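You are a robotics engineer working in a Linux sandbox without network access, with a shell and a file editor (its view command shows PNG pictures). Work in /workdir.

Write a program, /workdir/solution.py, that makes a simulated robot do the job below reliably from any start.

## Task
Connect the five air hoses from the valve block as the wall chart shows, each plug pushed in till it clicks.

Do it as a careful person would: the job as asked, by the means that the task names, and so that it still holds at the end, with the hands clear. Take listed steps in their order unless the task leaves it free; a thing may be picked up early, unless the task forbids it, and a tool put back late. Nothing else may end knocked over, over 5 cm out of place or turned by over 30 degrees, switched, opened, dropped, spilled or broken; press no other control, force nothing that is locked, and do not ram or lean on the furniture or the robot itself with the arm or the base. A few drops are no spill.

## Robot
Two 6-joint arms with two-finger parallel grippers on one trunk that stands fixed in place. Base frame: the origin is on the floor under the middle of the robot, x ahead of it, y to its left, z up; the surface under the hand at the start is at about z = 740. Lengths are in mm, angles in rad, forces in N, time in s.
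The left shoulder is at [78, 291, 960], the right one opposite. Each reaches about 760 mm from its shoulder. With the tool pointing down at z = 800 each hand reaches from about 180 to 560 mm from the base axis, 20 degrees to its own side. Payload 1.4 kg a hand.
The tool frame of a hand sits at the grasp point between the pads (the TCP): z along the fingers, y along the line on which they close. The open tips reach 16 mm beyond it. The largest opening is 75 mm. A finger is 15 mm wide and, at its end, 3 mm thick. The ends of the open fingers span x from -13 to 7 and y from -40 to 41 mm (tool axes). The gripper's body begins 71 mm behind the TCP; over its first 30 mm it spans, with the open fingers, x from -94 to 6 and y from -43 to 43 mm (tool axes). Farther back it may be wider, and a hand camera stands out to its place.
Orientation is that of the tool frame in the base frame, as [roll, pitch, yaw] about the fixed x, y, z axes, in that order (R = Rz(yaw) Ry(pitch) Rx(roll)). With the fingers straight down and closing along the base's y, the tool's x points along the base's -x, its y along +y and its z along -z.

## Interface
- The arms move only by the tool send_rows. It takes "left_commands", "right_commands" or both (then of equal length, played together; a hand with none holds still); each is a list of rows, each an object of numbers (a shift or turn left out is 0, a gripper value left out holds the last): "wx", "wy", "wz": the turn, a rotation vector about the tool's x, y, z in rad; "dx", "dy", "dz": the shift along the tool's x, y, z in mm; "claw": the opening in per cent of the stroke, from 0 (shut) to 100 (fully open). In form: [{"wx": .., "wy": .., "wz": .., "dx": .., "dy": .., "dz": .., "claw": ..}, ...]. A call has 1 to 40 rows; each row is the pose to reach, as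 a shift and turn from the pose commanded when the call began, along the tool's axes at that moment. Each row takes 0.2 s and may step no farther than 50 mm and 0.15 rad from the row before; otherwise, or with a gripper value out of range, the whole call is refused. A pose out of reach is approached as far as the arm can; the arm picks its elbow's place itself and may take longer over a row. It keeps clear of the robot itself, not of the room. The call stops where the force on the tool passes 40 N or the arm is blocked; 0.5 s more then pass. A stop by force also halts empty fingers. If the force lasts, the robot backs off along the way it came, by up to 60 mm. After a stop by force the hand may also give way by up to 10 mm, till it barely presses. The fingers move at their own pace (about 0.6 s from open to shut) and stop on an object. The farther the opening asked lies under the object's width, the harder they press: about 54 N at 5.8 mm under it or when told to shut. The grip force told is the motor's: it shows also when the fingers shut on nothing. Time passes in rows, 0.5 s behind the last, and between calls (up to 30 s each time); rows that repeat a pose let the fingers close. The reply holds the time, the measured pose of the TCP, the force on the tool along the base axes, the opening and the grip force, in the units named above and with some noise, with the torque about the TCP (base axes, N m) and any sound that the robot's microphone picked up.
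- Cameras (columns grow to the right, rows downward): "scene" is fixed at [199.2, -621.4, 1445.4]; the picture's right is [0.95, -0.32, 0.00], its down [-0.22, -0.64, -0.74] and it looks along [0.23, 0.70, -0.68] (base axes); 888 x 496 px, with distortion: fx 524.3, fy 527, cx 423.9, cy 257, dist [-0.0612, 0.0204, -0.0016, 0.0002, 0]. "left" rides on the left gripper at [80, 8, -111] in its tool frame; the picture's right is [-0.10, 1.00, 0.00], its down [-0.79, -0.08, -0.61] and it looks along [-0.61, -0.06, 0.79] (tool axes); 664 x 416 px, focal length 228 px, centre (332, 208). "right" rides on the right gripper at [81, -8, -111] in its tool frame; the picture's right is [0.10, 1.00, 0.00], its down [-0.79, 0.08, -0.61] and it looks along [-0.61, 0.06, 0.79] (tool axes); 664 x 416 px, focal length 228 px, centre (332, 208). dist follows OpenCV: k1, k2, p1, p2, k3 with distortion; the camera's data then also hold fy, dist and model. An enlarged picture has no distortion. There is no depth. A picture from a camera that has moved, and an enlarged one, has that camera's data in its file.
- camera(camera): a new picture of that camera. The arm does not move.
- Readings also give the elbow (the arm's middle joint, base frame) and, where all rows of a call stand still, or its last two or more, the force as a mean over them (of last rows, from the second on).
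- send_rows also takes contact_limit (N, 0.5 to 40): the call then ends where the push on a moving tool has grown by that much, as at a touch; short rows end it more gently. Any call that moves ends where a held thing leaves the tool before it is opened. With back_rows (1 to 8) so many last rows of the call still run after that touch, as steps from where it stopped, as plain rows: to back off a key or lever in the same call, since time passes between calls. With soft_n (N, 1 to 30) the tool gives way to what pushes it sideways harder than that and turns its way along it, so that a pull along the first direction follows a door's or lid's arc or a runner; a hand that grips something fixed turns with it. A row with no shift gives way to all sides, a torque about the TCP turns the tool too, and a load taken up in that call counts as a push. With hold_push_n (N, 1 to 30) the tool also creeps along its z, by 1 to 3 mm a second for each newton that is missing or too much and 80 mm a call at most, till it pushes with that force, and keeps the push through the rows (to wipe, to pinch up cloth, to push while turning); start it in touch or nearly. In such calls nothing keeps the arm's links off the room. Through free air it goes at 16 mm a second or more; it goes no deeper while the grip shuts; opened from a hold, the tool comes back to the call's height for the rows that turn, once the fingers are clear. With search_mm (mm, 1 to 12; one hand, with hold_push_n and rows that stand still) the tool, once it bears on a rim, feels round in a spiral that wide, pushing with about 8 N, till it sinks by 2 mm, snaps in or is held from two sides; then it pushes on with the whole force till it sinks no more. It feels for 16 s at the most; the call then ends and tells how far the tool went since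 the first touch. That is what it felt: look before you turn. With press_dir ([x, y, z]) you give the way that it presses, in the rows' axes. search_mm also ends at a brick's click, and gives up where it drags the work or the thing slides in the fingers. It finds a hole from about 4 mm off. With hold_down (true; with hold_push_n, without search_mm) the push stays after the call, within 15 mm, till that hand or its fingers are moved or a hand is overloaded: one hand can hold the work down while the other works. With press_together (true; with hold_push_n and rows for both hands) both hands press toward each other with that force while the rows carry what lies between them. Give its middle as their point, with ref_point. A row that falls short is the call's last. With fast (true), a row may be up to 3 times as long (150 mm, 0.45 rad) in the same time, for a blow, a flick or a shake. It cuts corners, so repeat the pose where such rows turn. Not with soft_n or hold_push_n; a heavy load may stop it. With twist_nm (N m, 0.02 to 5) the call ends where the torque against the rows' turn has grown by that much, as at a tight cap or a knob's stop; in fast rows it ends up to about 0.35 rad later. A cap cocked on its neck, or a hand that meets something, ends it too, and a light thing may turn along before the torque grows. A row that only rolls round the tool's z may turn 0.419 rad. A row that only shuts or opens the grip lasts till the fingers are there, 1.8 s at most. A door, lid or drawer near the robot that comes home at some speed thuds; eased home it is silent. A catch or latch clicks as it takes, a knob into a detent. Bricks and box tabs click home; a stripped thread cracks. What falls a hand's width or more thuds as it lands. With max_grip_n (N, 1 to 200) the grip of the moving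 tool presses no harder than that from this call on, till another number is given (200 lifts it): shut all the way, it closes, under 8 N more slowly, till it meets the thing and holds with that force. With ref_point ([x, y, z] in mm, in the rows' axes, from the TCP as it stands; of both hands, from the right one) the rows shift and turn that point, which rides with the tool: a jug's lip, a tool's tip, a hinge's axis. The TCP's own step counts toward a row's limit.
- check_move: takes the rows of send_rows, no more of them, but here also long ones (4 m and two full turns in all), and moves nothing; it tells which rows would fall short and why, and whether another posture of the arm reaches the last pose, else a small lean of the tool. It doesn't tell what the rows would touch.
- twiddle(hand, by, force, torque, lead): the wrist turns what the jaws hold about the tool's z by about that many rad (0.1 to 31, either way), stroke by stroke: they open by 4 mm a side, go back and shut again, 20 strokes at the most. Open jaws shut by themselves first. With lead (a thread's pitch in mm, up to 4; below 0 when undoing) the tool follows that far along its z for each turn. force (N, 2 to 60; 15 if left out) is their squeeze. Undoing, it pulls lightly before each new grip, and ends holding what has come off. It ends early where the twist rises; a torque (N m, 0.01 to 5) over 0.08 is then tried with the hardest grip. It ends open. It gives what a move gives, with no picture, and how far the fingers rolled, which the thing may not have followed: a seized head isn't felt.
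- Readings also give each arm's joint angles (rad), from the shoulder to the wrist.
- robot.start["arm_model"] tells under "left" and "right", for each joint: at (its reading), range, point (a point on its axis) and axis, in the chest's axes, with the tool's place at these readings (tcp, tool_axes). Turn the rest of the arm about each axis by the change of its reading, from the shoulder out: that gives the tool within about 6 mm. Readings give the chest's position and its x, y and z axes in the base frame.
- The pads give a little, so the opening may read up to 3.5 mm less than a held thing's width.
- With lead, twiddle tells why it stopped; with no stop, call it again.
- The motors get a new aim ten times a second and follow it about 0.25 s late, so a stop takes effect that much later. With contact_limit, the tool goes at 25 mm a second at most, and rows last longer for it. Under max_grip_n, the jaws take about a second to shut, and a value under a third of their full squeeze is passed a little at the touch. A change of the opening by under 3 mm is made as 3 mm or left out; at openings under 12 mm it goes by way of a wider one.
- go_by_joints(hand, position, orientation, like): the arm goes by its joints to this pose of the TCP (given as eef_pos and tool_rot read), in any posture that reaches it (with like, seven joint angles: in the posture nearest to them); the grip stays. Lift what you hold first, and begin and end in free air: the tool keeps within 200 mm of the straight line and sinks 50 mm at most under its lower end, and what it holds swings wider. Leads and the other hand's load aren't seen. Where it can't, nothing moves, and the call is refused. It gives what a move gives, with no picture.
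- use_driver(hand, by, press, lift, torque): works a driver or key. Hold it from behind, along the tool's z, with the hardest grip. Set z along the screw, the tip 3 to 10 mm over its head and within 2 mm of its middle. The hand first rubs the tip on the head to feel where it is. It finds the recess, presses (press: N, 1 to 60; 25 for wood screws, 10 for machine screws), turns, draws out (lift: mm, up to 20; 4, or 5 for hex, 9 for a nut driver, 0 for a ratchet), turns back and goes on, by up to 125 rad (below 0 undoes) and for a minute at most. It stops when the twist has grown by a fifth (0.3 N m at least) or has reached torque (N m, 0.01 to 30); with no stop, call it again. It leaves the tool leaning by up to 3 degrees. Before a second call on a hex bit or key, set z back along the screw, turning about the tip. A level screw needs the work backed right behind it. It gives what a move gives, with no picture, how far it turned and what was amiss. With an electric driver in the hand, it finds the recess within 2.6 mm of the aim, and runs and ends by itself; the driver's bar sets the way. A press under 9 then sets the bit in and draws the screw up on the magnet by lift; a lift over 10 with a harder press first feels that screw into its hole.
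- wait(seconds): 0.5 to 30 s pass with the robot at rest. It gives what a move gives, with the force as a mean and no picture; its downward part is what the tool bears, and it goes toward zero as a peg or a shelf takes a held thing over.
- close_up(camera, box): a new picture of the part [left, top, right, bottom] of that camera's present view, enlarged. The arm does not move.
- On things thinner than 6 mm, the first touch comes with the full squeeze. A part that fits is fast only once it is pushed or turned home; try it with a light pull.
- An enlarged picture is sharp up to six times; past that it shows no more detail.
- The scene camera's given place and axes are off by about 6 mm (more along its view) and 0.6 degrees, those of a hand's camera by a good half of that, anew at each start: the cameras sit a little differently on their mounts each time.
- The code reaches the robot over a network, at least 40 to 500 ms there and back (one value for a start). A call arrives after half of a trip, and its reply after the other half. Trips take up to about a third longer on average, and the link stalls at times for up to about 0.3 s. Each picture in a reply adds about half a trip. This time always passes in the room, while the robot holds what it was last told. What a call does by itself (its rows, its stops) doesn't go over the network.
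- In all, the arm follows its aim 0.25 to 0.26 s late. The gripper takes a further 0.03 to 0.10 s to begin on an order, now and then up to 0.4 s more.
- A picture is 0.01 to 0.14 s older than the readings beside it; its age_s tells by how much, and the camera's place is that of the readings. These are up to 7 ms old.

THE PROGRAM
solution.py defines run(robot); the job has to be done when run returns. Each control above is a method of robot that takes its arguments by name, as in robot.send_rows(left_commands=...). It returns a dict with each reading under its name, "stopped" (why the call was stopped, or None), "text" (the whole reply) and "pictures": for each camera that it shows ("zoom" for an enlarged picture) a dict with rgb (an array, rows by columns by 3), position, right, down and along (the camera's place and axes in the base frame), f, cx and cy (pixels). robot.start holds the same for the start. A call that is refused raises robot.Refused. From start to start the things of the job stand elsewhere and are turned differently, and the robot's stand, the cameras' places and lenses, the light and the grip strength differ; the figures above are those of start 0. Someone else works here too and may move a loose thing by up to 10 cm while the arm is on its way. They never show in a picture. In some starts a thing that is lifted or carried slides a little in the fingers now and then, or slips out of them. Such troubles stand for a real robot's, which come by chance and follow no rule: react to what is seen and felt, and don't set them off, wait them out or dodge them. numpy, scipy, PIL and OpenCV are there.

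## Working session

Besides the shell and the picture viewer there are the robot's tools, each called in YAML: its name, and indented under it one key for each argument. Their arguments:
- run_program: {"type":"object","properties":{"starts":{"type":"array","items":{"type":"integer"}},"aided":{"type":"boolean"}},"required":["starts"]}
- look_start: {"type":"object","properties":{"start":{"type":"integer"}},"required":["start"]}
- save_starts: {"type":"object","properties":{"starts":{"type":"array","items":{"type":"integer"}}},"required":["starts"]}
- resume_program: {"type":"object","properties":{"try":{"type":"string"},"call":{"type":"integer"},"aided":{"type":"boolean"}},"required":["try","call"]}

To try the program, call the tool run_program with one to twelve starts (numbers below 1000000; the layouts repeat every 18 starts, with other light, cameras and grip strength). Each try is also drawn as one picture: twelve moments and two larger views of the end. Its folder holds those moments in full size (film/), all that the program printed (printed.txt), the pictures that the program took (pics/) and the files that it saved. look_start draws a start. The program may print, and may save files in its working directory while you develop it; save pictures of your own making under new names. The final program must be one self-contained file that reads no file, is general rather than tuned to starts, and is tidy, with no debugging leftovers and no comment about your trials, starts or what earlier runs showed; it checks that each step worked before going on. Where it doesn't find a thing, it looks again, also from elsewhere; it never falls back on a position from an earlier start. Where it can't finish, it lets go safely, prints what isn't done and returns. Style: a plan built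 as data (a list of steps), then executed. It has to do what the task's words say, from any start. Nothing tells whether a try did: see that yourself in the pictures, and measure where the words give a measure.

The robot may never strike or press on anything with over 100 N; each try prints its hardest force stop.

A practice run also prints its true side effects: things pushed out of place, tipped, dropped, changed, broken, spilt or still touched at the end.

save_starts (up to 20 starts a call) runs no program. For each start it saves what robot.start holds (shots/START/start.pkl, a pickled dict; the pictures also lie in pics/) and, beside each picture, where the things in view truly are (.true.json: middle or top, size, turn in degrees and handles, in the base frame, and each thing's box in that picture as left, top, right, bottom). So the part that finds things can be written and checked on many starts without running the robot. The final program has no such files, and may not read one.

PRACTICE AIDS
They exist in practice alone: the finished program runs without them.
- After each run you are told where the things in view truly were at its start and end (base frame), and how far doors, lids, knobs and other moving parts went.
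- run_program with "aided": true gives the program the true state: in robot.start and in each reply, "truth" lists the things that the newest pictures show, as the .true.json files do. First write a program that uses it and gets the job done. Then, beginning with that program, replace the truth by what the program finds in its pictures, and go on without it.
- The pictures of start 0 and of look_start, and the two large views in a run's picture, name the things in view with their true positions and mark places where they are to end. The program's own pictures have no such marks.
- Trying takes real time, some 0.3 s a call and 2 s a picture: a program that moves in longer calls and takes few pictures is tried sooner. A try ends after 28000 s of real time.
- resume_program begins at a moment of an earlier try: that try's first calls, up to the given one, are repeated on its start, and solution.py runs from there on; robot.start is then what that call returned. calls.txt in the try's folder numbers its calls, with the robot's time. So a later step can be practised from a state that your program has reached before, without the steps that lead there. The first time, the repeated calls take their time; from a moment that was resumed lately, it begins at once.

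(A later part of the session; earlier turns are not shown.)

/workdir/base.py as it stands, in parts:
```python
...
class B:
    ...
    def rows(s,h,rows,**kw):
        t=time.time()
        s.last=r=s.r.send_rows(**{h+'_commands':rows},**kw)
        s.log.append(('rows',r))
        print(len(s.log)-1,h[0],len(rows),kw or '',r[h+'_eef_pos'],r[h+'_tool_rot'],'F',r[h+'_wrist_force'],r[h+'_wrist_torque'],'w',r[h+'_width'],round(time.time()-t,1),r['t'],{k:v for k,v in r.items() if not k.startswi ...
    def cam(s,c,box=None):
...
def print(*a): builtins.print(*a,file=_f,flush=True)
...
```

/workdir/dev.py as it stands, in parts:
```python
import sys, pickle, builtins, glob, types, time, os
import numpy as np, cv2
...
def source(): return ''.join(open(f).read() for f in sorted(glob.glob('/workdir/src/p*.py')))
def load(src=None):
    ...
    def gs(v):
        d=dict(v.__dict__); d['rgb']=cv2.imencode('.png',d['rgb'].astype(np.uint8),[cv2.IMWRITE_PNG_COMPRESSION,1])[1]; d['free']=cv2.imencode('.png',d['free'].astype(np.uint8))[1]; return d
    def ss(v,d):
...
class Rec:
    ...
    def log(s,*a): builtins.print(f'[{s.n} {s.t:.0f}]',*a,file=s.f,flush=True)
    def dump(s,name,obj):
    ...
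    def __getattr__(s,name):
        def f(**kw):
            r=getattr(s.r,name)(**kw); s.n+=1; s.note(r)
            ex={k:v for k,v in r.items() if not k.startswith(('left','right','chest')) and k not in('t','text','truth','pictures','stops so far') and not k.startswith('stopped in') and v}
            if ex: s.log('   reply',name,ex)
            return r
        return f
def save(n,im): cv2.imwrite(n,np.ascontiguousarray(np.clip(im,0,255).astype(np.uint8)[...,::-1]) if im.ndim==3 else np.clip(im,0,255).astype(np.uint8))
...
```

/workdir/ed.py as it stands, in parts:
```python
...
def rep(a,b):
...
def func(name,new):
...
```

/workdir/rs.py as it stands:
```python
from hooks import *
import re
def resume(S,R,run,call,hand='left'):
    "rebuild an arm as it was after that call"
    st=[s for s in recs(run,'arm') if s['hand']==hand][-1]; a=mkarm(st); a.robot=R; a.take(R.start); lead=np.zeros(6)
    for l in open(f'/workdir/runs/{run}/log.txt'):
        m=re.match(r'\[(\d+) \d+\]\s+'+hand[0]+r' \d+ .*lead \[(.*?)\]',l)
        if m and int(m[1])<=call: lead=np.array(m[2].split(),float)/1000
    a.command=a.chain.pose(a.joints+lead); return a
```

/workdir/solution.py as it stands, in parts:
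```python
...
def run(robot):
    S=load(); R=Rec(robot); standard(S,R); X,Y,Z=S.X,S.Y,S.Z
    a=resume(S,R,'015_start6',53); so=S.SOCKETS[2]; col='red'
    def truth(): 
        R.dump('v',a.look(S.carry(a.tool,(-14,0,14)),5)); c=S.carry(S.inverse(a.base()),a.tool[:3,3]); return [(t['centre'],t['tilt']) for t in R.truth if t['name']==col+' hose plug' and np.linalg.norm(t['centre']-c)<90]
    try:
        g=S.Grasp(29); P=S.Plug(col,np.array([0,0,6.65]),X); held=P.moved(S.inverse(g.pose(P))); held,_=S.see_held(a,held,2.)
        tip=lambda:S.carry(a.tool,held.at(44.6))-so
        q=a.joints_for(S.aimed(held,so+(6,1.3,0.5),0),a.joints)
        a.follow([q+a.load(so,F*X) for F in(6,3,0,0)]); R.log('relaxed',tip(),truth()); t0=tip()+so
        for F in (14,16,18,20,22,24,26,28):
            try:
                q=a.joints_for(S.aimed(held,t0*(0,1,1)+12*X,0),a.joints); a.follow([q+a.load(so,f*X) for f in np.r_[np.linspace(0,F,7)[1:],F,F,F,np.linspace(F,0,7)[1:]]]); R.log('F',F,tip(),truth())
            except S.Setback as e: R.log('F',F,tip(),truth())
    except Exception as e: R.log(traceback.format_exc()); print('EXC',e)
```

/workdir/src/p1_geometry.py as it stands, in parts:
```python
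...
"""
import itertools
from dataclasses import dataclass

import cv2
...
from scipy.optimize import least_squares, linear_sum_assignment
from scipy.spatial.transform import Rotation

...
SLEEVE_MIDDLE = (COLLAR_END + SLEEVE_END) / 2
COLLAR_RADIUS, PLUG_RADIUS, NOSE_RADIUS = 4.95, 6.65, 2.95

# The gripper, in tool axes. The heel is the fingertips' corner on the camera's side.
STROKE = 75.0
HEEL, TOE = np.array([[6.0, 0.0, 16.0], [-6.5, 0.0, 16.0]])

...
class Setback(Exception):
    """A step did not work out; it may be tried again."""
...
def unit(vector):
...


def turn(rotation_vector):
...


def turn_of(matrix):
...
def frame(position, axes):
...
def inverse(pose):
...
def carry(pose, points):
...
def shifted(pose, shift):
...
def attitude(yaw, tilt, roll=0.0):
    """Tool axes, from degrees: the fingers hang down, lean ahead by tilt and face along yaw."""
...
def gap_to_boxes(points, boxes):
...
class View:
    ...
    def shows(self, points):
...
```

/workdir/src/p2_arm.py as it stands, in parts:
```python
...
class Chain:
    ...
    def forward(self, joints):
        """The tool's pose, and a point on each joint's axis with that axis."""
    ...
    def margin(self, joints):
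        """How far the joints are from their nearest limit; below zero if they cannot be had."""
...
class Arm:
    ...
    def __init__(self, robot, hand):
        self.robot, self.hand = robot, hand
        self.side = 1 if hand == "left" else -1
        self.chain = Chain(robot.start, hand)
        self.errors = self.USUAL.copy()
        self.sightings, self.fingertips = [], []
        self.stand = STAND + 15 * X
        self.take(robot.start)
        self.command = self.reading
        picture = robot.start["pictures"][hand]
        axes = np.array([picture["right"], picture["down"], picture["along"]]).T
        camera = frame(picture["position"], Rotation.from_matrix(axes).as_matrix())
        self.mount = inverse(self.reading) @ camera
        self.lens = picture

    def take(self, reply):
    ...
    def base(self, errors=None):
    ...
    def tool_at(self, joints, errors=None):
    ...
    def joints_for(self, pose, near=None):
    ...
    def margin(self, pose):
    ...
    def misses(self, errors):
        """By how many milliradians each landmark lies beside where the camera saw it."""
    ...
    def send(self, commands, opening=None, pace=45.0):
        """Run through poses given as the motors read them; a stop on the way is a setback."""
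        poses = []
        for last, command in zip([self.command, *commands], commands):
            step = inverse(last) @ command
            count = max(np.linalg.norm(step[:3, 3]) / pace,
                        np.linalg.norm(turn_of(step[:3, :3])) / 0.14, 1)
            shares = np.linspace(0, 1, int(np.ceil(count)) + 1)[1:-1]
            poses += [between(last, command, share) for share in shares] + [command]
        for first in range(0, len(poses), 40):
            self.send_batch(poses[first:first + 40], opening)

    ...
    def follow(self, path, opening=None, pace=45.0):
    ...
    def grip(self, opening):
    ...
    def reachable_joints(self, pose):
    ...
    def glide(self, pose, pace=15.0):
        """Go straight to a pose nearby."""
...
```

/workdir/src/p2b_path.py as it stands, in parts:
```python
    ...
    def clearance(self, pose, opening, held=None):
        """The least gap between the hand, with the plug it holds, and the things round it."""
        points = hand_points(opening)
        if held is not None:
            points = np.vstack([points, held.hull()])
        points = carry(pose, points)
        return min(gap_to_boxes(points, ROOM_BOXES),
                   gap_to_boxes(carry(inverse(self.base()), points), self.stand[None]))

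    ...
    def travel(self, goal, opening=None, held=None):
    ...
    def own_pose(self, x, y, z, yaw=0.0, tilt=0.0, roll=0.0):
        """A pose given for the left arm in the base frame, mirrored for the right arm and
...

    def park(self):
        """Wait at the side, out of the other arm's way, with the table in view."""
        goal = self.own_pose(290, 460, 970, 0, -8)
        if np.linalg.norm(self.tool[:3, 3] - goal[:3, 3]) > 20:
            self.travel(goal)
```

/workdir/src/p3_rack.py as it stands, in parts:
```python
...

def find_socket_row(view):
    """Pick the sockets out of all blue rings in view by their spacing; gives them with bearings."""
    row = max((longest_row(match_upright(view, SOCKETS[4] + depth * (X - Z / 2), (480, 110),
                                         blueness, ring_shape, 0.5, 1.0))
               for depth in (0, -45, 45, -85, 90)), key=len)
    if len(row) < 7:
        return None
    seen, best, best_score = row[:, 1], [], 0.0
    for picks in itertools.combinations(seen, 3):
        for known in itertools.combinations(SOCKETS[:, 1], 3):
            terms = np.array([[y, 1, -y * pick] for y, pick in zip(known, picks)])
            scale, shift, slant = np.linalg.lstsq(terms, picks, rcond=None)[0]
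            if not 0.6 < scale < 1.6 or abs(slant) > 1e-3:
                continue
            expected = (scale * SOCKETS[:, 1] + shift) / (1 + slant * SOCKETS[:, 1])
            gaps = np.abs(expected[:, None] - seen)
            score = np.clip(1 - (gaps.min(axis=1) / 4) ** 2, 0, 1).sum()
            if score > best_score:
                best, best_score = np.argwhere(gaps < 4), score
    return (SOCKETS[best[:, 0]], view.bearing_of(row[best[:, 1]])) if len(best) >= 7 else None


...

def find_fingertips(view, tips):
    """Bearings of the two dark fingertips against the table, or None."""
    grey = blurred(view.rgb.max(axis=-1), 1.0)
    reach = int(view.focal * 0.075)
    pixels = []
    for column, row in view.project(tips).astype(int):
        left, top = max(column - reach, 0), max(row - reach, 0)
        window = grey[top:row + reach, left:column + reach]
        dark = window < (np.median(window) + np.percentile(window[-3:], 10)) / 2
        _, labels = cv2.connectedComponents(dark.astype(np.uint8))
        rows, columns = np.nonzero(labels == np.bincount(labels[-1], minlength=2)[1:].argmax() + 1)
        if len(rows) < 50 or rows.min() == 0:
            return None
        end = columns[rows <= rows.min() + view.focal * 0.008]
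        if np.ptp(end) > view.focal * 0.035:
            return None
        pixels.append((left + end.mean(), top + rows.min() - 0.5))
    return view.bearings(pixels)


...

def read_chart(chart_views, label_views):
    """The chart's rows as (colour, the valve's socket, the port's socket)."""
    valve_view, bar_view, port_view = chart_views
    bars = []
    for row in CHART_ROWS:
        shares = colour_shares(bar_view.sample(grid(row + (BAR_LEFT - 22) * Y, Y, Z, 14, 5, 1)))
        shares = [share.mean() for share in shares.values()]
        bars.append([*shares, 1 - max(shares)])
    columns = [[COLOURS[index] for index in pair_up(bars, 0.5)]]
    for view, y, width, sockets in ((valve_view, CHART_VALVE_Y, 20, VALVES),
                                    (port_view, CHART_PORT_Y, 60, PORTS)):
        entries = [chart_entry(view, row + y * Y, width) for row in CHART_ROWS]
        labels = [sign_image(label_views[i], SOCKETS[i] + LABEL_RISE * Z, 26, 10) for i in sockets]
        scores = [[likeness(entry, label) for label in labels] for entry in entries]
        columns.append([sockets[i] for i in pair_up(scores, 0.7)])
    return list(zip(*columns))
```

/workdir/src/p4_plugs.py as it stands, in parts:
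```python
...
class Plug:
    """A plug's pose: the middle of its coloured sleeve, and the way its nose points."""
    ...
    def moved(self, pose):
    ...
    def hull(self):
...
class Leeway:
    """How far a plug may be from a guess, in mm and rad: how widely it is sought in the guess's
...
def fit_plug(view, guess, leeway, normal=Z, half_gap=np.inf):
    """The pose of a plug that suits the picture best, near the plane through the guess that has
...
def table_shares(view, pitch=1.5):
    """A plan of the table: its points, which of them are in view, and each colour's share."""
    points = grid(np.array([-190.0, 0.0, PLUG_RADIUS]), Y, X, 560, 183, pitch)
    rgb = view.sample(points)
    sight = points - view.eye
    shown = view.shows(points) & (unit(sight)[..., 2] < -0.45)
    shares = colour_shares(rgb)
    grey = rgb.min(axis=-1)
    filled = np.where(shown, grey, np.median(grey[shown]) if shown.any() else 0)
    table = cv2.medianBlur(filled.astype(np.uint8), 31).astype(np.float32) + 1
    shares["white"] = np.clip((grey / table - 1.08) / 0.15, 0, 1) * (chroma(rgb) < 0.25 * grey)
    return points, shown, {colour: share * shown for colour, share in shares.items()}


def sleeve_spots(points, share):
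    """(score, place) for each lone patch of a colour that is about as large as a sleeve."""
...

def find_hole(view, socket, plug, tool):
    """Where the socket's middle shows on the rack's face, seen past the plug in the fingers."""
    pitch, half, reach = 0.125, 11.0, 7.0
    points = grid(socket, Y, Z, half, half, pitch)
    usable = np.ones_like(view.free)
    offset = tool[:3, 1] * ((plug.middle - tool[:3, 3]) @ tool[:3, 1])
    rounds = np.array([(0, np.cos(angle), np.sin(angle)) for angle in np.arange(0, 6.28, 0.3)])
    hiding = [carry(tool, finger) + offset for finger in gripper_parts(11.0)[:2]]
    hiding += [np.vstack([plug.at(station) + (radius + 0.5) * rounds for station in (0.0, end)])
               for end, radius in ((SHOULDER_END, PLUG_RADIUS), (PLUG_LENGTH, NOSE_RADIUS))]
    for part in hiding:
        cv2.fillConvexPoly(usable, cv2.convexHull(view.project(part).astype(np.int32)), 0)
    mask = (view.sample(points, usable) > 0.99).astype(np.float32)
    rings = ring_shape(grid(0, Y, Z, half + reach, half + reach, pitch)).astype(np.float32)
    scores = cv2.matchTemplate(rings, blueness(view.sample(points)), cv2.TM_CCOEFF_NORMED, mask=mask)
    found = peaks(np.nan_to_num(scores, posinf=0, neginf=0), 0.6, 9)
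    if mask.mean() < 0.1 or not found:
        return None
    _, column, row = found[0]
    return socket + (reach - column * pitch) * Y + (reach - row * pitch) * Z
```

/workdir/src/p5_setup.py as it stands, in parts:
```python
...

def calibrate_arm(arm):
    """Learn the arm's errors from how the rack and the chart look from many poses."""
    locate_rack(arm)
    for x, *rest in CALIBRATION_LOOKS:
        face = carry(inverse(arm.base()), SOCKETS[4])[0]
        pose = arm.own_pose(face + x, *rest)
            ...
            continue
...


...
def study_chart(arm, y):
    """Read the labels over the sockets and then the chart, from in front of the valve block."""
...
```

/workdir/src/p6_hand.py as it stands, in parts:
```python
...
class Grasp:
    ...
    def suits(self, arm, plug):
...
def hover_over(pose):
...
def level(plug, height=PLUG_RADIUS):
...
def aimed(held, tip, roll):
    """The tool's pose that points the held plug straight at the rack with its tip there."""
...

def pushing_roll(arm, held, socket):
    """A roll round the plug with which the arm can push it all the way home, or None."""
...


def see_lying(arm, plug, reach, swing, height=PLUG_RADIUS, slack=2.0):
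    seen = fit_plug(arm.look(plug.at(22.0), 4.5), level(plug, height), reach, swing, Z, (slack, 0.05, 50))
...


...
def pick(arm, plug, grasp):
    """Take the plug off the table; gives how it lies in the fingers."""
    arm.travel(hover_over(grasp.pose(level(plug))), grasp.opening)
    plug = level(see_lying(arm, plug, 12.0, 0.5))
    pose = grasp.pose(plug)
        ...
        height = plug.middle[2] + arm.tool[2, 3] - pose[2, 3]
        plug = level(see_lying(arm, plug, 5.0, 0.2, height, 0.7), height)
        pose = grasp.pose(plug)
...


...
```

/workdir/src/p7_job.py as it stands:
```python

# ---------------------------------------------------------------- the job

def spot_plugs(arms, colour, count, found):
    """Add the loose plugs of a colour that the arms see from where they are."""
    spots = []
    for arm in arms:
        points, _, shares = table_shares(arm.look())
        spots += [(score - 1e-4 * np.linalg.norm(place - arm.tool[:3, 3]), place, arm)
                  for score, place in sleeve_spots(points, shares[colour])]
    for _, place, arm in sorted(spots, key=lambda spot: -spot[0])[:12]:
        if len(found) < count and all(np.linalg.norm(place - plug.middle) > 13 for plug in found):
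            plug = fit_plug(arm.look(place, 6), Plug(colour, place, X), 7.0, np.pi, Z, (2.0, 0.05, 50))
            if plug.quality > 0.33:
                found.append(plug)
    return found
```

View /workdir/v/a.png

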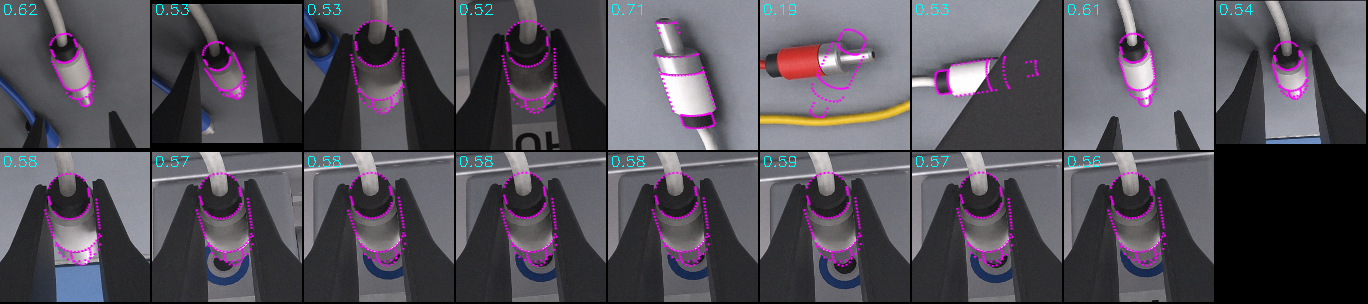

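```bash
cd /workdir && python - <<'EOF'
from ed import *
rep('''import itertools
from dataclasses import dataclass
''','''import contextlib
import itertools
from dataclasses import dataclass, replace
''')
rep('''from scipy.spatial.transform''','''from scipy.spatial import cKDTree
from scipy.spatial.transform''')
rep('''COLLAR_RADIUS, PLUG_RADIUS, NOSE_RADIUS = 4.95, 6.65, 2.95
''','''COLLAR_RADIUS, PLUG_RADIUS, NOSE_RADIUS = 4.95, 6.65, 2.95
NOSE_LENGTH = PLUG_LENGTH - SHOULDER_END
HOSE_LENGTH = 408.0
ENTRY_FORCE, CLICK_FORCES, TEST_PULL = 10.0, (21.0, 23.0, 26.0), 9.0
''')
rep('''        self.stand = STAND + 15 * X
        self.take(robot.start)
        self.command = self.reading
''','''        self.boxes, self.stand = ROOM_BOXES, STAND + 15 * X
        self.take(robot.start)
        self.command, self.command_known = self.reading, True
''')
rep('''            self.command = self.reading
            raise Setback(f"the {self.hand} arm {self.reply['stopped']}")''','''            self.command, self.command_known = self.reading, False
            raise Setback(f"the {self.hand} arm {self.reply['stopped']}")''')
rep("gap_to_boxes(points, ROOM_BOXES)","gap_to_boxes(points, self.boxes)")
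func('Arm.load','''
    def load(self, joints, point, force):
        """The lead of the aims that makes the hand press with this force and hold its attitude."""
        reading, points, axes = self.chain.forward(joints)
        to_read = reading @ inverse(self.tool_at(joints))
        levers = np.cross(axes, carry(to_read, point) - points)
        return levers @ (to_read[:3, :3] @ force) / self.STIFFNESS

    def press(self, pose, point, force):
        """Bear on a point with a force that rises, stays for a moment and eases off again."""
        joints = self.reachable_joints(pose)
        lead = self.load(joints, point, force)
        rise = np.linspace(0, 1, 2 + int(np.linalg.norm(force) / 4))
        self.follow([joints + share * lead for share in (*rise[1:], 1, 1, *rise[::-1])])
''')
func('Arm.park','''
    def park(self):
        """Wait at the side, out of the other arm's way, with the table in view."""
        goal = self.own_pose(290, 440, 970, 0, -8, -15)
        if np.linalg.norm(self.tool[:3, 3] - goal[:3, 3]) > 25:
            self.travel(goal)
        if not self.command_known:
            self.jump(self.joints_for(goal))

    def jump(self, joints):
        """Go by the joints through free air; after that the motors' aims are known again."""
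        pose = self.chain.pose(joints)
        orientation = Rotation.from_matrix(pose[:3, :3]).as_euler("xyz")
        self.take(self.robot.go_by_joints(
            hand=self.hand, position=pose[:3, 3].tolist(), orientation=orientation.tolist(),
            like=np.insert(joints, 2, 0.0).tolist()))
        self.command, self.command_known = pose, True
''')
func('pushing_roll','''
def home_in(socket, colour=""):
    return Plug(colour, socket - (SHOULDER_END - SLEEVE_MIDDLE) * X, X)


def pushing_roll(arm, held, socket):
    """A roll round the plug with which the arm can push it all the way home, or None."""
    for roll in (0, -10 * arm.side, -20 * arm.side, 10 * arm.side):
        home = aimed(held, socket + NOSE_LENGTH * X, roll)
        stops = home, shifted(home, 35 * X), shifted(home, 35 * (Z - X))
        if (all(arm.clearance(shifted(home, -back * X), 13.0) > 0 for back in (0, 27))
                and all(arm.margin(stop) > 0.1 for stop in stops)):
            joints = arm.joints_for(home)
            if arm.chain.margin(joints + arm.load(joints, socket, CLICK_FORCES[-1] * X)) > 0:
                return roll
    return None
''')
func('see_lying','''
def see_lying(arm, plug, leeway, height=PLUG_RADIUS):
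    seen = fit_plug(arm.look(plug.at(22.0), 4.5), level(plug, height), leeway)
    if seen.quality < 0.3:
        raise Setback(f"the {plug.colour} plug is no longer where it was")
    return level(seen, height)
''')
func('see_held','''
def see_held(arm, held, depth):
    """How the plug lies in the fingers, in tool axes, with the picture that shows it."""
    if not 9 < arm.opening < 14.5:
        raise Setback(f"the fingers do not hold the {held.colour} plug, or not alone")
    tool = arm.tool
    view = arm.look(carry(tool, (-14, 0, 14)), 5)
    leeway = Leeway(5.0, 0.25, tip=0.02, depth=depth, turn=0.02)
    seen = fit_plug(view, held.moved(tool), leeway, tool[:3, 1], 5.5)
    if seen.quality < 0.3:
        raise Setback(f"the {held.colour} plug lies askew in the fingers")
    return seen.moved(inverse(tool)), view
''')
rep("level(see_lying(arm, plug, 12.0, 0.5))","see_lying(arm, plug, Leeway(12.0, 0.5))")
rep("level(see_lying(arm, plug, 5.0, 0.2, height, 0.7), height)","see_lying(arm, plug, Leeway(5.0, 0.2, rise=0.7), height)")
func('line_up','''
def lay_down(arm, pose, held):
    arm.travel(hover_over(pose), held=held)
    arm.glide(shifted(pose, 2.0 * Z), pace=4.0)
    let_go(arm)


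def let_go(arm):
    arm.grip(max(24.0, arm.opening))
    arm.glide(shifted(arm.tool, 32 * Z - 4 * X), pace=8.0)


def aim_error(arm, held, socket):
    """The plug in the fingers, the camera's line of sight past its tip, and by how much that line
    misses the socket's hole (None if the hole is hidden)."""
    held, view = see_held(arm, held, 0.3)
    plug = held.moved(arm.tool)
    hole = find_hole(view, socket, plug, arm.tool)
    sight = unit(plug.at(PLUG_LENGTH) - view.eye)
    return held, sight, None if hole is None else view.eye - sight * view.eye[0] / sight[0] - hole


def touch(arm, held, point, sight, roll):
    """Set the plug's tip lightly on the rack. The run-up takes up the play of all joints in the
    same way each time, so that a small change of the point moves the tip by just as much."""
    path = np.array([arm.reachable_joints(aimed(held, point + distance * sight, roll))
                     for distance in (-12, -12, -10, -7, -4, -2, 0, 2, 4, 4)])
    path[:3] += np.outer((1, 1, 0.5), np.sign(path[0] - path[-1]) * (0.012, 0, 0, 0, 0.02, 0.02))
    path[-1] += arm.load(path[-1], point, 1.5 * X)
    arm.follow(path)


def push(arm, held, roll, force):
    """Push or pull the plug along its axis; gives how far its tip then stands inside the rack."""
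    tip = carry(arm.tool, held.at(PLUG_LENGTH))
    with contextlib.suppress(Setback):
        arm.press(aimed(held, tip + 5 * (force > 0) * X, roll), tip, force * X)
    return carry(arm.tool, held.at(PLUG_LENGTH))[0]


def enter(arm, held, socket, roll):
    """Start the plug's nose in the socket; gives how the plug then lies in the fingers."""
    arm.travel(aimed(held, socket - 14 * X, roll), held=held)
    held, sight, _ = aim_error(arm, held, socket)
    point = socket + 0.5 * Z
    for attempt in range(8):
        touch(arm, held, point, sight, roll)
        held, sight, miss = aim_error(arm, held, socket)
        if miss is None or np.linalg.norm(miss) < 1.5:
            mouth = carry(arm.tool, held.at(PLUG_LENGTH))[0]
            if push(arm, held, roll, ENTRY_FORCE + attempt / 2) > mouth + 3.0:
                held = see_held(arm, held, 0.3)[0]
                if carry(arm.tool, held.at(PLUG_LENGTH))[0] > mouth + 2.5:
                    return held
        if miss is None:
            point = socket + 2.0 * turn(2.4 * attempt * X) @ Y
        else:
            point = point - miss * (1.0 if np.linalg.norm(miss) > 2 else 0.6)
    raise Setback(f"the {held.colour} plug does not go into its socket")


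def click_home(arm, held, roll):
    """Push the plug in till it clicks, and try it with a light pull."""
    started = carry(arm.tool, held.at(PLUG_LENGTH))[0]
    for force in CLICK_FORCES:
        depth = push(arm, held, roll, force)
        clicked = any(sound in str(arm.reply.get("heard")) for sound in ("snap", "click"))
        if clicked:
            break
    pull = TEST_PULL if clicked else 1.5 * TEST_PULL
    if push(arm, held, roll, -pull) < depth - 3.5 or not (clicked or depth > started + 3.5):
        raise Setback(f"the {held.colour} plug has not clicked home")
''')
open('/workdir/src/p7_job.py','w').write('''

# ---------------------------------------------------------------- the job

# Where a hand looks from when a plug is not seen from the sides, as in FIRST_LOOKS.
TABLE_LOOKS = ((320, 250, 930, 0, -12), (320, 60, 930, 0, -12), (330, 420, 900, 0, -20),
               (330, 150, 900, -40, 10), (330, 330, 900, 40, 10))


@dataclass(frozen=True)
class Step:
    """Plug one end of a hose into a socket; its other end belongs in the socket named mate."""

    colour: str
    socket: int
    mate: int

    def __str__(self):
        return f"the {self.colour} hose's plug at its {'valve' if self.socket in VALVES else 'port'}"

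    def ranked(self, plugs):
        """The hose's loose plugs, first the one that lies on this socket's side."""
        side = SOCKETS[self.socket, 1] - SOCKETS[self.mate, 1]
        return sorted(plugs, key=lambda plug: -side * plug.middle[1])


class Bench:
    """Both arms, and what is known of the hoses."""

    def __init__(self, robot):
        self.arms = [Arm(robot, hand) for hand in ("left", "right")]
        self.seated = {}
        self.spots, self.clutter = {}, {}
        self.carrying = None

    def note_seated(self, seated):
        self.seated = seated
        corners = np.array([(-SHOULDER_END - 5, -PLUG_RADIUS, -PLUG_RADIUS),
                            (0, PLUG_RADIUS, PLUG_RADIUS)])
        for arm in self.arms:
            arm.boxes = np.array([*ROOM_BOXES, *(SOCKETS[socket] + corners for socket in seated)])

    def park(self):
        for arm in sorted(self.arms, key=lambda arm: arm.reading[2, 3]):
            arm.park()

    def pushers(self, socket):
        """The arms that can push a plug into the socket, the nearer one first."""
        plug = home_in(SOCKETS[socket])
        held = plug.moved(inverse(PUSHING_GRASPS[0].pose(plug)))
        arms = [arm for arm in self.arms if pushing_roll(arm, held, SOCKETS[socket]) is not None]
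        return sorted(arms, key=lambda arm: arm.side * (arm.base()[1, 3] - SOCKETS[socket, 1]))

    # Finding loose plugs.

    def survey(self, arms):
        """Note what lies on the table, and where plugs may be, as these arms see it."""
        self.spots = {colour: [] for colour in COLOURS}
        for arm in arms:
            view = arm.look()
            points, shares = table_shares(view)
            for colour, share in shares.items():
                self.clutter.setdefault(colour, []).append(points[share > 0.5])
                self.spots[colour] += [
                    (score - 1e-4 * np.linalg.norm(place - view.eye), place, arm)
                    for score, place in sleeve_spots(points, share)
                    if all(np.linalg.norm(np.cross(home_in(SOCKETS[socket]).middle - view.eye,
                                                   unit(place - view.eye))) > 13
                           for socket in self.seated)]

    def survey_from_sides(self):
        self.park()
        self.clutter = {}
        self.survey(self.arms)

    def identify(self, colour, count, found=(), where=lambda place: True):
        """Look closely at the likely spots of a colour till so many plugs are known."""
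        found = list(found)
        spots = sorted((spot for spot in self.spots[colour] if where(spot[1])),
                       key=lambda spot: -spot[0])
        for _, place, arm in spots[:8]:
            if len(found) < count and all(np.linalg.norm(place - plug.middle) > 16
                                          for plug in found):
                plug = fit_plug(arm.look(place, 6), Plug(colour, place, X), Leeway(7.0, np.pi))
                if plug.quality > 0.35 and all(np.linalg.norm(plug.middle - other.middle) > 12
                                               for other in found):
                    found.append(level(plug))
        return found

    def loose_plugs(self, colour):
        """The hose's loose plugs; looks from other places too if the last survey shows none."""
        count = 2 - list(self.seated.values()).count(colour)
        found = self.identify(colour, count)
        for index, (look, arm) in enumerate(itertools.product(TABLE_LOOKS, self.arms)):
            if len(found) == count or (found and index >= 4):
                break
            with contextlib.suppress(Setback):
                arm.travel(arm.own_pose(*look))
                self.survey([arm])
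                found = self.identify(colour, count, found)
            arm.park()
        return found

    # Moving plugs.

    def resting_pose(self, arm, grasp, plug, step):
        """Where to lay a plug down: near, in the open, and handy for the arm that plugs it in."""
        places = [Plug(plug.colour, np.array([x, y, PLUG_RADIUS]), turn(yaw * Z) @ X)
                  for x in range(-250, -89, 20) for y in range(-340, 341, 20)
                  for yaw in np.radians(np.arange(-120, 121, 30))]
        if step.mate in self.seated:
            anchor = SOCKETS[step.mate] - 70 * X
            places = [place for place in places
                      if np.linalg.norm(place.at(-30.0) - anchor) < HOSE_LENGTH - 90]
        others = [points for colour, seen in self.clutter.items() if colour != plug.colour
                  for points in seen]
        gaps = cKDTree(np.vstack(others)).query([place.hull() for place in places])[0].min(axis=1)
        costs = [np.linalg.norm(place.middle - plug.middle) + 12 * max(0.0, 26 - gap)
                 + 150 * np.linalg.norm(place.direction - plug.direction)
                 for place, gap in zip(places, gaps)]
        upright, pushers = replace(grasp, roll=0.0, skew=0.0), self.pushers(step.socket)
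        for index in np.argsort(costs):
            if upright.suits(arm, places[index], 15) and any(
                    all(replace(PUSHING_GRASPS[0], skew=skew).suits(pusher, places[index], 15)
                        for skew in (-15, 15)) for pusher in pushers):
                return upright.pose(places[index])
        return grasp.pose(plug)

    def take_up(self, arm, grasp, plug, step):
        self.carrying = arm, grasp, plug, step
        return pick(arm, plug, grasp)

    def put_down(self):
        """Lay down the plug that a hand holds, if any, and lift that hand clear."""
        if self.carrying is not None:
            (arm, grasp, plug, step), self.carrying = self.carrying, None
            try:
                if 3 < arm.opening < 14.5:
                    held = plug.moved(inverse(grasp.pose(plug)))
                    lower(arm, self.resting_pose(arm, grasp, plug, step), held)
            finally:
                let_go(arm)

    def move_aside(self, plug, step, variant):
        """Lay a plug where it is easy to take; tells whether a hand could get at it."""
        ways = ((arm, grasp) for grasp in MOVING_GRASPS for arm in self.arms
                if grasp.suits(arm, plug))
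        ways = list(itertools.islice(ways, variant + 1))
        if ways:
            self.take_up(*ways[variant % len(ways)], plug, step)
            self.put_down()
        return bool(ways)

    def clear_under(self, step, plan, variant):
        """Move away a plug of another hose that could not be got at once the socket is filled."""
        def under(place):
            return place[0] > -70 and abs(place[1] - SOCKETS[step.socket, 1]) < 55

        waiting = [other for other in plan
                   if other.colour != step.colour and other.socket not in self.seated]
        for other in {other.colour: other for other in waiting}.values():
            for plug in self.identify(other.colour, 1, where=under):
                if self.move_aside(plug, other, variant):
                    return True
        return False

    def plug_in(self, plug, step, variant):
        """Take the plug and push it home; tells whether it lay so that this could be done."""
        ways = [(arm, grasp) for arm in self.pushers(step.socket) for grasp in PUSHING_GRASPS
                if grasp.suits(arm, plug)]
        if not ways:
            return False
        ways.sort(key=lambda way: abs(way[1].roll) + abs(way[1].skew))
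        arm, grasp = ways[variant % len(ways)]
        held = self.take_up(arm, grasp, plug, step)
        roll = pushing_roll(arm, held, SOCKETS[step.socket])
        if roll is None or not firmly_held(held):
            raise Setback(f"the {step.colour} plug cannot be pushed as it lies in the fingers")
        click_home(arm, enter(arm, held, SOCKETS[step.socket], roll), roll)
        self.carrying = None
        try:
            let_go(arm)
        finally:
            self.note_seated({**self.seated, step.socket: step.colour})
        return True

    def connect(self, step, plan, attempt):
        """Carry out one step. Later attempts take the plug in other ways."""
        for moves in range(5):
            self.survey_from_sides()
            if attempt < 3 and moves < 2 and self.clear_under(step, plan, attempt):
                continue
            for plug in step.ranked(self.loose_plugs(step.colour)):
                if (moves or attempt % 3 < 2) and self.plug_in(plug, step, attempt // 2):
                    return
                if self.move_aside(plug, step, attempt):
                    break
            else:
                raise Setback(f"no loose {step.colour} plug is in sight and reach")
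        raise Setback(f"the {step.colour} plug does not stay where it can be taken")

    def inspect(self):
        """Look at each filled socket once more, and strike out those whose plug is gone."""
        seated = {}
        for socket, colour in sorted(self.seated.items()):
            arm, plug = self.pushers(socket)[0], home_in(SOCKETS[socket], colour)
            self.arms[arm is self.arms[0]].park()
            for back, tilt in ((60, 0), (85, 15)):
                arm.travel(frame(SOCKETS[socket] - back * X + 85 * Z, attitude(0, tilt)), STROKE)
                if fit_plug(arm.look(plug.middle, 5), plug, Leeway(6.0, 0.1)).quality > 0.25:
                    seated[socket] = colour
                    break
        self.note_seated(seated)

    def persist(self, action, attempts):
        """Try an action till it works; after each setback the hands let go and withdraw."""
        troubles = Setback, self.arms[0].robot.Refused
        for attempt in range(attempts):
            try:
                return action(attempt)
            except troubles as trouble:
                reason = str(trouble)
            for tidy_up in (self.put_down, self.park):
                with contextlib.suppress(*troubles):
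                    tidy_up()
        raise Setback(reason)


def get_ready(bench):
    """Calibrate both arms and read the chart; gives its rows."""
    for arm in bench.arms:
        bench.persist(lambda _: bench.park(), 3)
        bench.persist(lambda _, arm=arm: calibrate_arm(arm), 3)
    bench.persist(lambda _: bench.park(), 3)
    reader = min(bench.arms, key=lambda arm: arm.side * arm.base()[1, 3])
    return bench.persist(lambda attempt: study_chart(reader, 25.0 * reader.side * attempt), 4)


def make_plan(bench, chart):
    """The steps in their order. Hoses near the rack come first, before others arch over them; of a
    hose's ends, first the one that drags the other end least."""
    bench.survey_from_sides()
    plugs = {colour: bench.identify(colour, 2) for colour in COLOURS}

    def distance(row):
        return min((-plug.middle[0] for plug in plugs[row[0]]), default=np.inf)

    def drag(step):
        return sum(np.linalg.norm(plug.middle - SOCKETS[step.socket])
                   for plug in step.ranked(plugs[step.colour])[1:])

    return [step for colour, valve, port in sorted(chart, key=distance)
            for step in sorted((Step(colour, valve, port), Step(colour, port, valve)), key=drag)]


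def execute(bench, plan):
    """Work through the plan, coming back to steps that failed; gives why each of those failed."""
    reasons = {}
    for _ in range(3):
        for step in plan:
            if step.socket not in bench.seated:
                try:
                    bench.persist(lambda attempt, step=step: bench.connect(step, plan, attempt), 6)
                except Setback as setback:
                    reasons[step] = str(setback)
        with contextlib.suppress(Setback):
            bench.persist(lambda _: bench.inspect(), 2)
        if len(bench.seated) == len(plan):
            break
    return {step: reasons.get(step, "it has come out again")
            for step in plan if step.socket not in bench.seated}


def run(robot):
    bench = Bench(robot)
    try:
        chart = get_ready(bench)
        plan = bench.persist(lambda _: make_plan(bench, chart), 3)
        undone = execute(bench, plan)
    except Setback as setback:
        undone = {"all five hoses": str(setback)}
    with contextlib.suppress(Setback):
        bench.persist(lambda _: bench.park(), 3)
    for what, reason in undone.items():
        print(f"Not done: {what} ({reason}).")
    if not undone:
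        print("All five hoses are connected as the chart shows.")
''')
func('lay_down','''
def firmly_held(held):
    """Whether the pads have enough of the sleeve between them to push the plug home."""
    heel = HEEL - held.at(0.0)
    depth = heel @ np.cross(Y, held.direction)
    return depth > 2.0 and 2 < heel @ held.direction < 20 and held.direction[2] < 0.68


def lower(arm, pose, held):
    arm.travel(hover_over(pose), held=held)
    arm.glide(shifted(pose, 2.0 * Z), pace=4.0)
''')
rep('''"""A plan of the table: its points, which of them are in view, and each colour's share."""''','''"""A plan of the table: its points, and each colour's share in those that are in view."""''')
rep("return points, shown, {colour","return points, {colour")
EOF
cat > hooks.py <<'EOF'
from dev import *
import traceback
def hook(S,R,name,post=None,cls=None,dump=True,pre=None):
    o=S if cls is None else getattr(S,cls)
    if not hasattr(o,name): return
    f=getattr(o,name)
    def g(*a,**k):
        if pre: pre(*a,**k)
        try: r=f(*a,**k)
        except (S.Setback,R.Refused) as e:
            R.log('  !',name,type(e).__name__,e, R.dump(name,(a,k,None)) if dump else ''); raise
        i=R.dump(name,(a,k,r)) if dump else None
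        if post:
            try: post(i,r,*a,**k)
            except Exception as e: R.log('hookerr',name,repr(e))
        return r
    setattr(o,name,g)
def armstate(a): return {k:v for k,v in a.__dict__.items() if k not in('robot','reply')}
def standard(S,R):
    def near(a,col):
        c=S.carry(S.inverse(a.base()),a.tool[:3,3]); return [(t['centre'],t['tilt']) for t in R.truth if t['name']==col+' hose plug' and np.linalg.norm(t['centre']-c)<90]
    for n in('find_socket_row','find_fingertips','read_chart'): hook(S,R,n,lambda i,r,*a,n=n:R.log(n,i,r if n=='read_chart' or r is None else len(r[0])))
    hook(S,R,'send_batch',lambda i,r,a,b,*_:R.log('   ',a.hand[0],len(b),a.tool[:3,3],'lead',(a.lead()*1000).round(),'w',a.opening,'F',a.reply[a.hand+'_wrist_force']),'Arm',False)
    hook(S,R,'settle',lambda i,r,a,p,*_,**k:R.log('  settle',a.tool[:3,3]-p[:3,3],np.degrees(S.turn_of(a.tool[:3,:3]@p[:3,:3].T))),'Arm',False)
    hook(S,R,'jump',lambda i,r,a,*_:R.log('  jump',a.hand,(a.lead()*1000).round()),'Arm',False)
    hook(S,R,'fit_plug',lambda i,r,v,g,*a:R.log('  fit',i,r.colour,r.middle,r.direction,'q %.2f'%r.quality,'off',r.middle-g.middle))
    hook(S,R,'find_hole',lambda i,r,v,s,p,t:R.log('  hole',r if r is None else r-s,'tip',p.at(44.6)-s),dump=False)
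    hook(S,R,'aim_error',lambda i,r,a,h,s:R.log('  miss',r[2],near(a,h.colour)),dump=False)
    hook(S,R,'push',lambda i,r,a,h,ro,F:R.log('  push',F,'depth %.1f'%r,a.reply.get('heard')),dump=False)
    f=S.table_shares; S.table_shares=lambda v,*a:(R.log('  table',R.dump('table',v)),f(v,*a))[1]
    def hd(p):
        up=S.unit(np.cross(p.direction,S.Y)); e=S.HEEL-p.at(0.); return 'heel s %.1f depth %.1f y %.1f tilt %.1f skew %.1f'%(e@p.direction,-e@up,p.middle[1],np.degrees(np.arctan2(p.direction[2],-p.direction[0])),np.degrees(p.direction[1]))
    hook(S,R,'see_held',lambda i,r,a,*_:R.log('  held',hd(r[0]),'w',a.opening),dump=False)
    def cal(i,r,a):
        m=np.linalg.norm(a.misses(a.errors),axis=1); R.log('CAL',a.hand,len(a.sightings),np.percentile(m,[50,90,100]),m[-2:],a.errors[12:15],a.errors[18:21],a.errors[24:],a.stand[1,0]); R.dump('arm',armstate(a))
    hook(S,R,'calibrate_arm',cal,dump=False)
    hook(S,R,'make_plan',lambda i,r,*a:R.log('PLAN',[(s.colour,s.socket) for s in r]),dump=False)
    hook(S,R,'connect',lambda i,r,b,s,*a:R.log('DONE',s.colour,s.socket),'Bench',False,lambda b,s,p,k:R.log('STEP',s.colour,s.socket,'attempt',k))
    hook(S,R,'take_up',None,'Bench',False,lambda b,a,g,p,s:R.log('TAKE',a.hand,p.colour,p.middle.round(),'yaw %.0f'%p.yaw,tuple(g.__dict__.values())))
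    hook(S,R,'resting_pose',lambda i,r,*a:R.log('REST',r[:3,3].round(),'yaw %.0f'%np.degrees(np.arctan2(-r[0,1],r[1,1]))),'Bench',False)
    hook(S,R,'inspect',lambda i,r,b:R.log('INSPECT',sorted(b.seated)),'Bench',False)
    for n in('put_down','park'): hook(S,R,n,None,'Bench',False)
def main(robot):
    S=load(); R=Rec(robot); standard(S,R); open('src.py','w').write(source())
    try: S.run(R)
    except Exception as e: R.log('EXC',traceback.format_exc()); print('EXC',repr(e))
    R.log('END cpu %.0f'%time.process_time())
EOF
python - <<'EOF'
s=open('/workdir/dev.py').read()
a=s.index("            ex={k:v"); b=s.index("            return r\n")
s=s[:a]+'''            ex=[l for l in r['text'].splitlines() if not re.match(r'(t|(left|right)_(eef_pos|tool_rot|wrist_force|mean force|wrist_torque|width|grasp_force|joint angles|elbow)|(left|right) joints allow.*|chest \\w+|stops so far):',l)] if name not in('camera','close_up') else []
            if ex: s.log('   reply',name,ex,'' if not r.get('stopped') else 'STOPPED')
'''+s[b:]
s=s.replace("import sys,","import re, sys,").replace("cv2.imencode('.png',d['rgb'].astype(np.uint8),[cv2.IMWRITE_PNG_COMPRESSION,1])","cv2.imencode('.png',d['rgb'].astype(np.uint8),[cv2.IMWRITE_PNG_COMPRESSION,1])")
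open('/workdir/dev.py','w').write(s)
EOF
cat > harness.py <<'EOF'
import sys; sys.path.insert(0,'/workdir')
from hooks import main
def run(robot): main(robot)
EOF
cp harness.py solution.py; cat > sm.sh <<'EOF'
#!/bin/bash
for d in "$@"; do echo "== $d"; grep -E "^\[[0-9 ]+\] ([A-Z]|  !|   reply)|Error" $d/log.txt | grep -v "'heard: snap'\] $" | cut -c1-${W:-170}; done
EOF
chmod +x sm.sh; python -c "
from dev import *
S=load()"; df -h /workdir | tail -1; du -sh runs
```

```text
/dev/vda        252G  2.4G   79G   3% /
770M	runs
```

run_program:
  starts: [1,6]
  aided: true

```text
start 1: the program ran to its end; ended at 202 s after 143 calls; force stops 0; side effects: none; picture: runs/020_start1/film.png
truly, at the start (base frame, mm): yellow air hose middle [375.0, -149.0, 744.0]; yellow hose plug middle [331.0, 70.0, 747.0], turned 11.0 degrees; yellow hose plug middle [416.0, -370.0, 747.0], turned -172.0 degrees; blue air hose middle [383.0, -56.0, 743.0]; blue hose plug middle [421.0, 165.0, 747.0], turned 176.0 degrees; blue hose plug middle [338.0, -276.0, 747.0], turned -6.0 degrees; green air hose middle [264.0, 48.0, 743.0]; green hose plug middle [292.0, 272.0, 747.0], turned 172.0 degrees; green hose plug middle [231.0, -175.0, 747.0], turned -8.0 degrees; red air hose middle [299.0, -114.0, 743.0]; red hose plug middle [291.0, 111.0, 747.0], turned -178.0 degrees; red hose plug middle [303.0, -340.0, 747.0], turned 1.0 degrees; white air hose middle [391.0, -6.0, 744.0]; white hose plug middle [369.0, 216.0, 747.0], turned 4.0 degrees; white hose plug middle [414.0, -227.0, 747.0], turned 179.0 degrees
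truly, at the end (base frame, mm): yellow air hose middle [375.0, -149.0, 744.0]; yellow hose plug middle [331.0, 71.0, 747.0], turned 11.0 degrees; yellow hose plug middle [416.0, -370.0, 747.0], turned -172.0 degrees; blue air hose middle [378.0, -58.0, 743.0]; blue hose plug middle [421.0, 163.0, 747.0], turned 170.0 degrees; blue hose plug middle [333.0, -279.0, 747.0], turned -6.0 degrees; green air hose middle [264.0, 48.0, 743.0]; green hose plug middle [292.0, 272.0, 747.0], turned 172.0 degrees; green hose plug middle [231.0, -175.0, 747.0], turned -8.0 degrees; red air hose middle [299.0, -114.0, 743.0]; red hose plug middle [291.0, 111.0, 747.0], turned -178.0 degrees; red hose plug middle [303.0, -340.0, 747.0], turned 1.0 degrees; white air hose middle [391.0, -6.0, 744.0]; white hose plug middle [369.0, 216.0, 747.0], turned 4.0 degrees; white hose plug middle [414.0, -227.0, 747.0], turned 179.0 degrees; green board pack middle [225.0, 540.0, 750.0], turned -86.0 degrees
EXC TypeError('Grasp.suits() takes 3 positional arguments but 4 were given')

start 6: the program ran to its end; ended at 154 s after 126 calls; force stops 0; side effects: none; picture: runs/020_start6/film.png
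truly, at the start (base frame, mm): yellow air hose middle [447.0, -42.0, 743.0]; yellow hose plug middle [464.0, 183.0, 747.0], turned 175.0 degrees; yellow hose plug middle [426.0, -266.0, 747.0], turned -5.0 degrees; blue air hose middle [447.0, 147.0, 743.0]; blue hose plug middle [462.0, 372.0, 747.0], turned 176.0 degrees; blue hose plug middle [428.0, -78.0, 747.0], turned -4.0 degrees; green air hose middle [270.0, 180.0, 743.0]; green hose plug middle [305.0, 403.0, 747.0], turned 170.0 degrees; green hose plug middle [230.0, -42.0, 747.0], turned -10.0 degrees; red air hose middle [284.0, 98.0, 743.0]; red hose plug middle [337.0, 317.0, 747.0], turned 166.0 degrees; red hose plug middle [226.0, -120.0, 747.0], turned -14.0 degrees; white air hose middle [348.0, 29.0, 743.0]; white hose plug middle [361.0, 254.0, 747.0], turned 176.0 degrees; white hose plug middle [330.0, -196.0, 747.0], turned -4.0 degrees
truly, at the end (base frame, mm): yellow air hose middle [445.0, -41.0, 743.0]; yellow hose plug middle [469.0, 183.0, 747.0], turned -6.0 degrees; yellow hose plug middle [428.0, -266.0, 747.0], turned -148.0 degrees; blue air hose middle [447.0, 149.0, 743.0]; blue hose plug middle [462.0, 374.0, 747.0], turned 176.0 degrees; blue hose plug middle [424.0, -74.0, 747.0], turned -8.0 degrees; green air hose middle [270.0, 180.0, 743.0]; green hose plug middle [305.0, 403.0, 747.0], turned 170.0 degrees; green hose plug middle [230.0, -42.0, 747.0], turned -10.0 degrees; red air hose middle [284.0, 98.0, 743.0]; red hose plug middle [337.0, 317.0, 747.0], turned 166.0 degrees; red hose plug middle [226.0, -120.0, 747.0], turned -14.0 degrees; white air hose middle [348.0, 29.0, 743.0]; white hose plug middle [361.0, 254.0, 747.0], turned 176.0 degrees; white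 hose plug middle [330.0, -196.0, 747.0], turned -4.0 degrees; copper nozzle middle [375.0, -640.0, 875.0], turned -90.0 degrees
EXC TypeError('Grasp.suits() takes 3 positional arguments but 4 were given')
```

```bash
cd /workdir && python - <<'EOF'
from ed import *
func('Grasp.suits','''
    def suits(self, arm, plug, room=4.0):
        pose = self.pose(plug)
        return all(arm.clearance(stop, self.opening) > room and arm.margin(stop) > 0.06
                   for stop in (pose, hover_over(pose)))
''')
EOF
./sm.sh runs/020_start*; tail -32 runs/020_start1/log.txt | head -16 | cut -c1-170;  tail -32 runs/020_start6/log.txt | head -16 | cut -c1-170
```

```text
== runs/020_start1
[36 52] CAL left 13 [1.3  3.15 6.39] [0.33 0.37] [-486.6    51.54 -748.1 ] [1.24 2.56 1.24] [-0.33 -0.17 -5.31] 148.0
[71 100] CAL right 13 [1.12 2.79 5.88] [0.24 0.21] [-489.55   51.05 -747.84] [ 1.22 -1.43  0.26] [ 0.07 -0.05 -5.59] 150.0
[100 115] PLAN [('blue', 3), ('blue', 0), ('yellow', 7), ('yellow', 2), ('white', 6), ('white', 8), ('red', 5), ('red', 1), ('green', 4), ('green', 9)]
[100 115] STEP blue 3 attempt 0
[104 115] TAKE right blue [-158. -216.    7.] yaw -95 (29, -7, 0, False)
[111 144]   ! take_up Setback the blue plug is no longer where it was 
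[111 144]   ! connect Setback the blue plug is no longer where it was 
[114 154] STEP blue 3 attempt 1
[118 154] TAKE right blue [-156. -216.    7.] yaw -95 (29, -7, 0, False)
[124 169]   ! take_up Setback the blue plug is no longer where it was 
[124 169]   ! connect Setback the blue plug is no longer where it was 
[127 180] STEP blue 3 attempt 2
[131 180] TAKE right blue [-156. -216.    7.] yaw -95 (0, 0, 0, False)
[143 202] EXC Traceback (most recent call last):
TypeError: Grasp.suits() takes 3 positional arguments but 4 were given
[143 202] END cpu 39
== runs/020_start6
[34 48] CAL left 12 [1.54 4.77 6.22] [0.25 0.22] [-478.67  -52.17 -748.51] [ 0.6  -2.67 -0.44] [-0.25 -0.02 -4.69] 137.0
[67 91] CAL right 12 [1.84 2.92 7.95] [0.21 0.31] [-492.91  -51.26 -749.38] [ 4.07  0.53 -4.45] [-1.67  0.38 -7.81] 155.0
[97 105] PLAN [('yellow', 7), ('yellow', 2), ('blue', 3), ('blue', 0), ('white', 6), ('white', 8), ('red', 5), ('red', 1), ('green', 4), ('green', 9)]
[97 105] STEP yellow 7 attempt 0
[100 105] TAKE left blue [ -70. -112.    7.] yaw -91 (15, 0, 0, False)
[126 154] EXC Traceback (most recent call last):
TypeError: Grasp.suits() takes 3 positional arguments but 4 were given
[126 154] END cpu 30
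  File "sol.py", line 1418, in execute
    bench.persist(lambda attempt, step=step: bench.connect(step, plan, attempt), 6)
    ~~~~~~~~~~~~~^^^^^^^^^^^^^^^^^^^^^^^^^^^^^^^^^^^^^^^^^^^^^^^^^^^^^^^^^^^^^^^^^^
  File "sol.py", line 1375, in persist
    return action(attempt)
  File "sol.py", line 1418, in <lambda>
    bench.persist(lambda attempt, step=step: bench.connect(step, plan, attempt), 6)
                                             ~~~~~~~~~~~~~^^^^^^^^^^^^^^^^^^^^^
  File "/workdir/hooks.py", line 9, in g
    try: r=f(*a,**k)
           ~^^^^^^^^
  File "sol.py", line 1351, in connect
    if self.move_aside(plug, step, attempt):
       ~~~~~~~~~~~~~~~^^^^^^^^^^^^^^^^^^^^^
  File "sol.py", line 1306, in move_aside
    self.put_down()
  File "sol.py", line 1375, in persist
    return action(attempt)
  File "sol.py", line 1418, in <lambda>
    bench.persist(lambda attempt, step=step: bench.connect(step, plan, attempt), 6)
                                             ~~~~~~~~~~~~~^^^^^^^^^^^^^^^^^^^^^
  File "/workdir/hooks.py", line 9, in g
    try: r=f(*a,**k)
           ~^^^^^^^^
  File "sol.py", line 1346, in connect
    if attempt < 3 and moves < 2 and self.clear_under(step, plan, attempt):
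                                     ~~~~~~~~~~~~~~~~^^^^^^^^^^^^^^^^^^^^^
  File "sol.py", line 1318, in clear_under
    if self.move_aside(plug, other, variant):
       ~~~~~~~~~~~~~~~^^^^^^^^^^^^^^^^^^^^^^
  File "sol.py", line 1306, in move_aside
    self.put_down()
```

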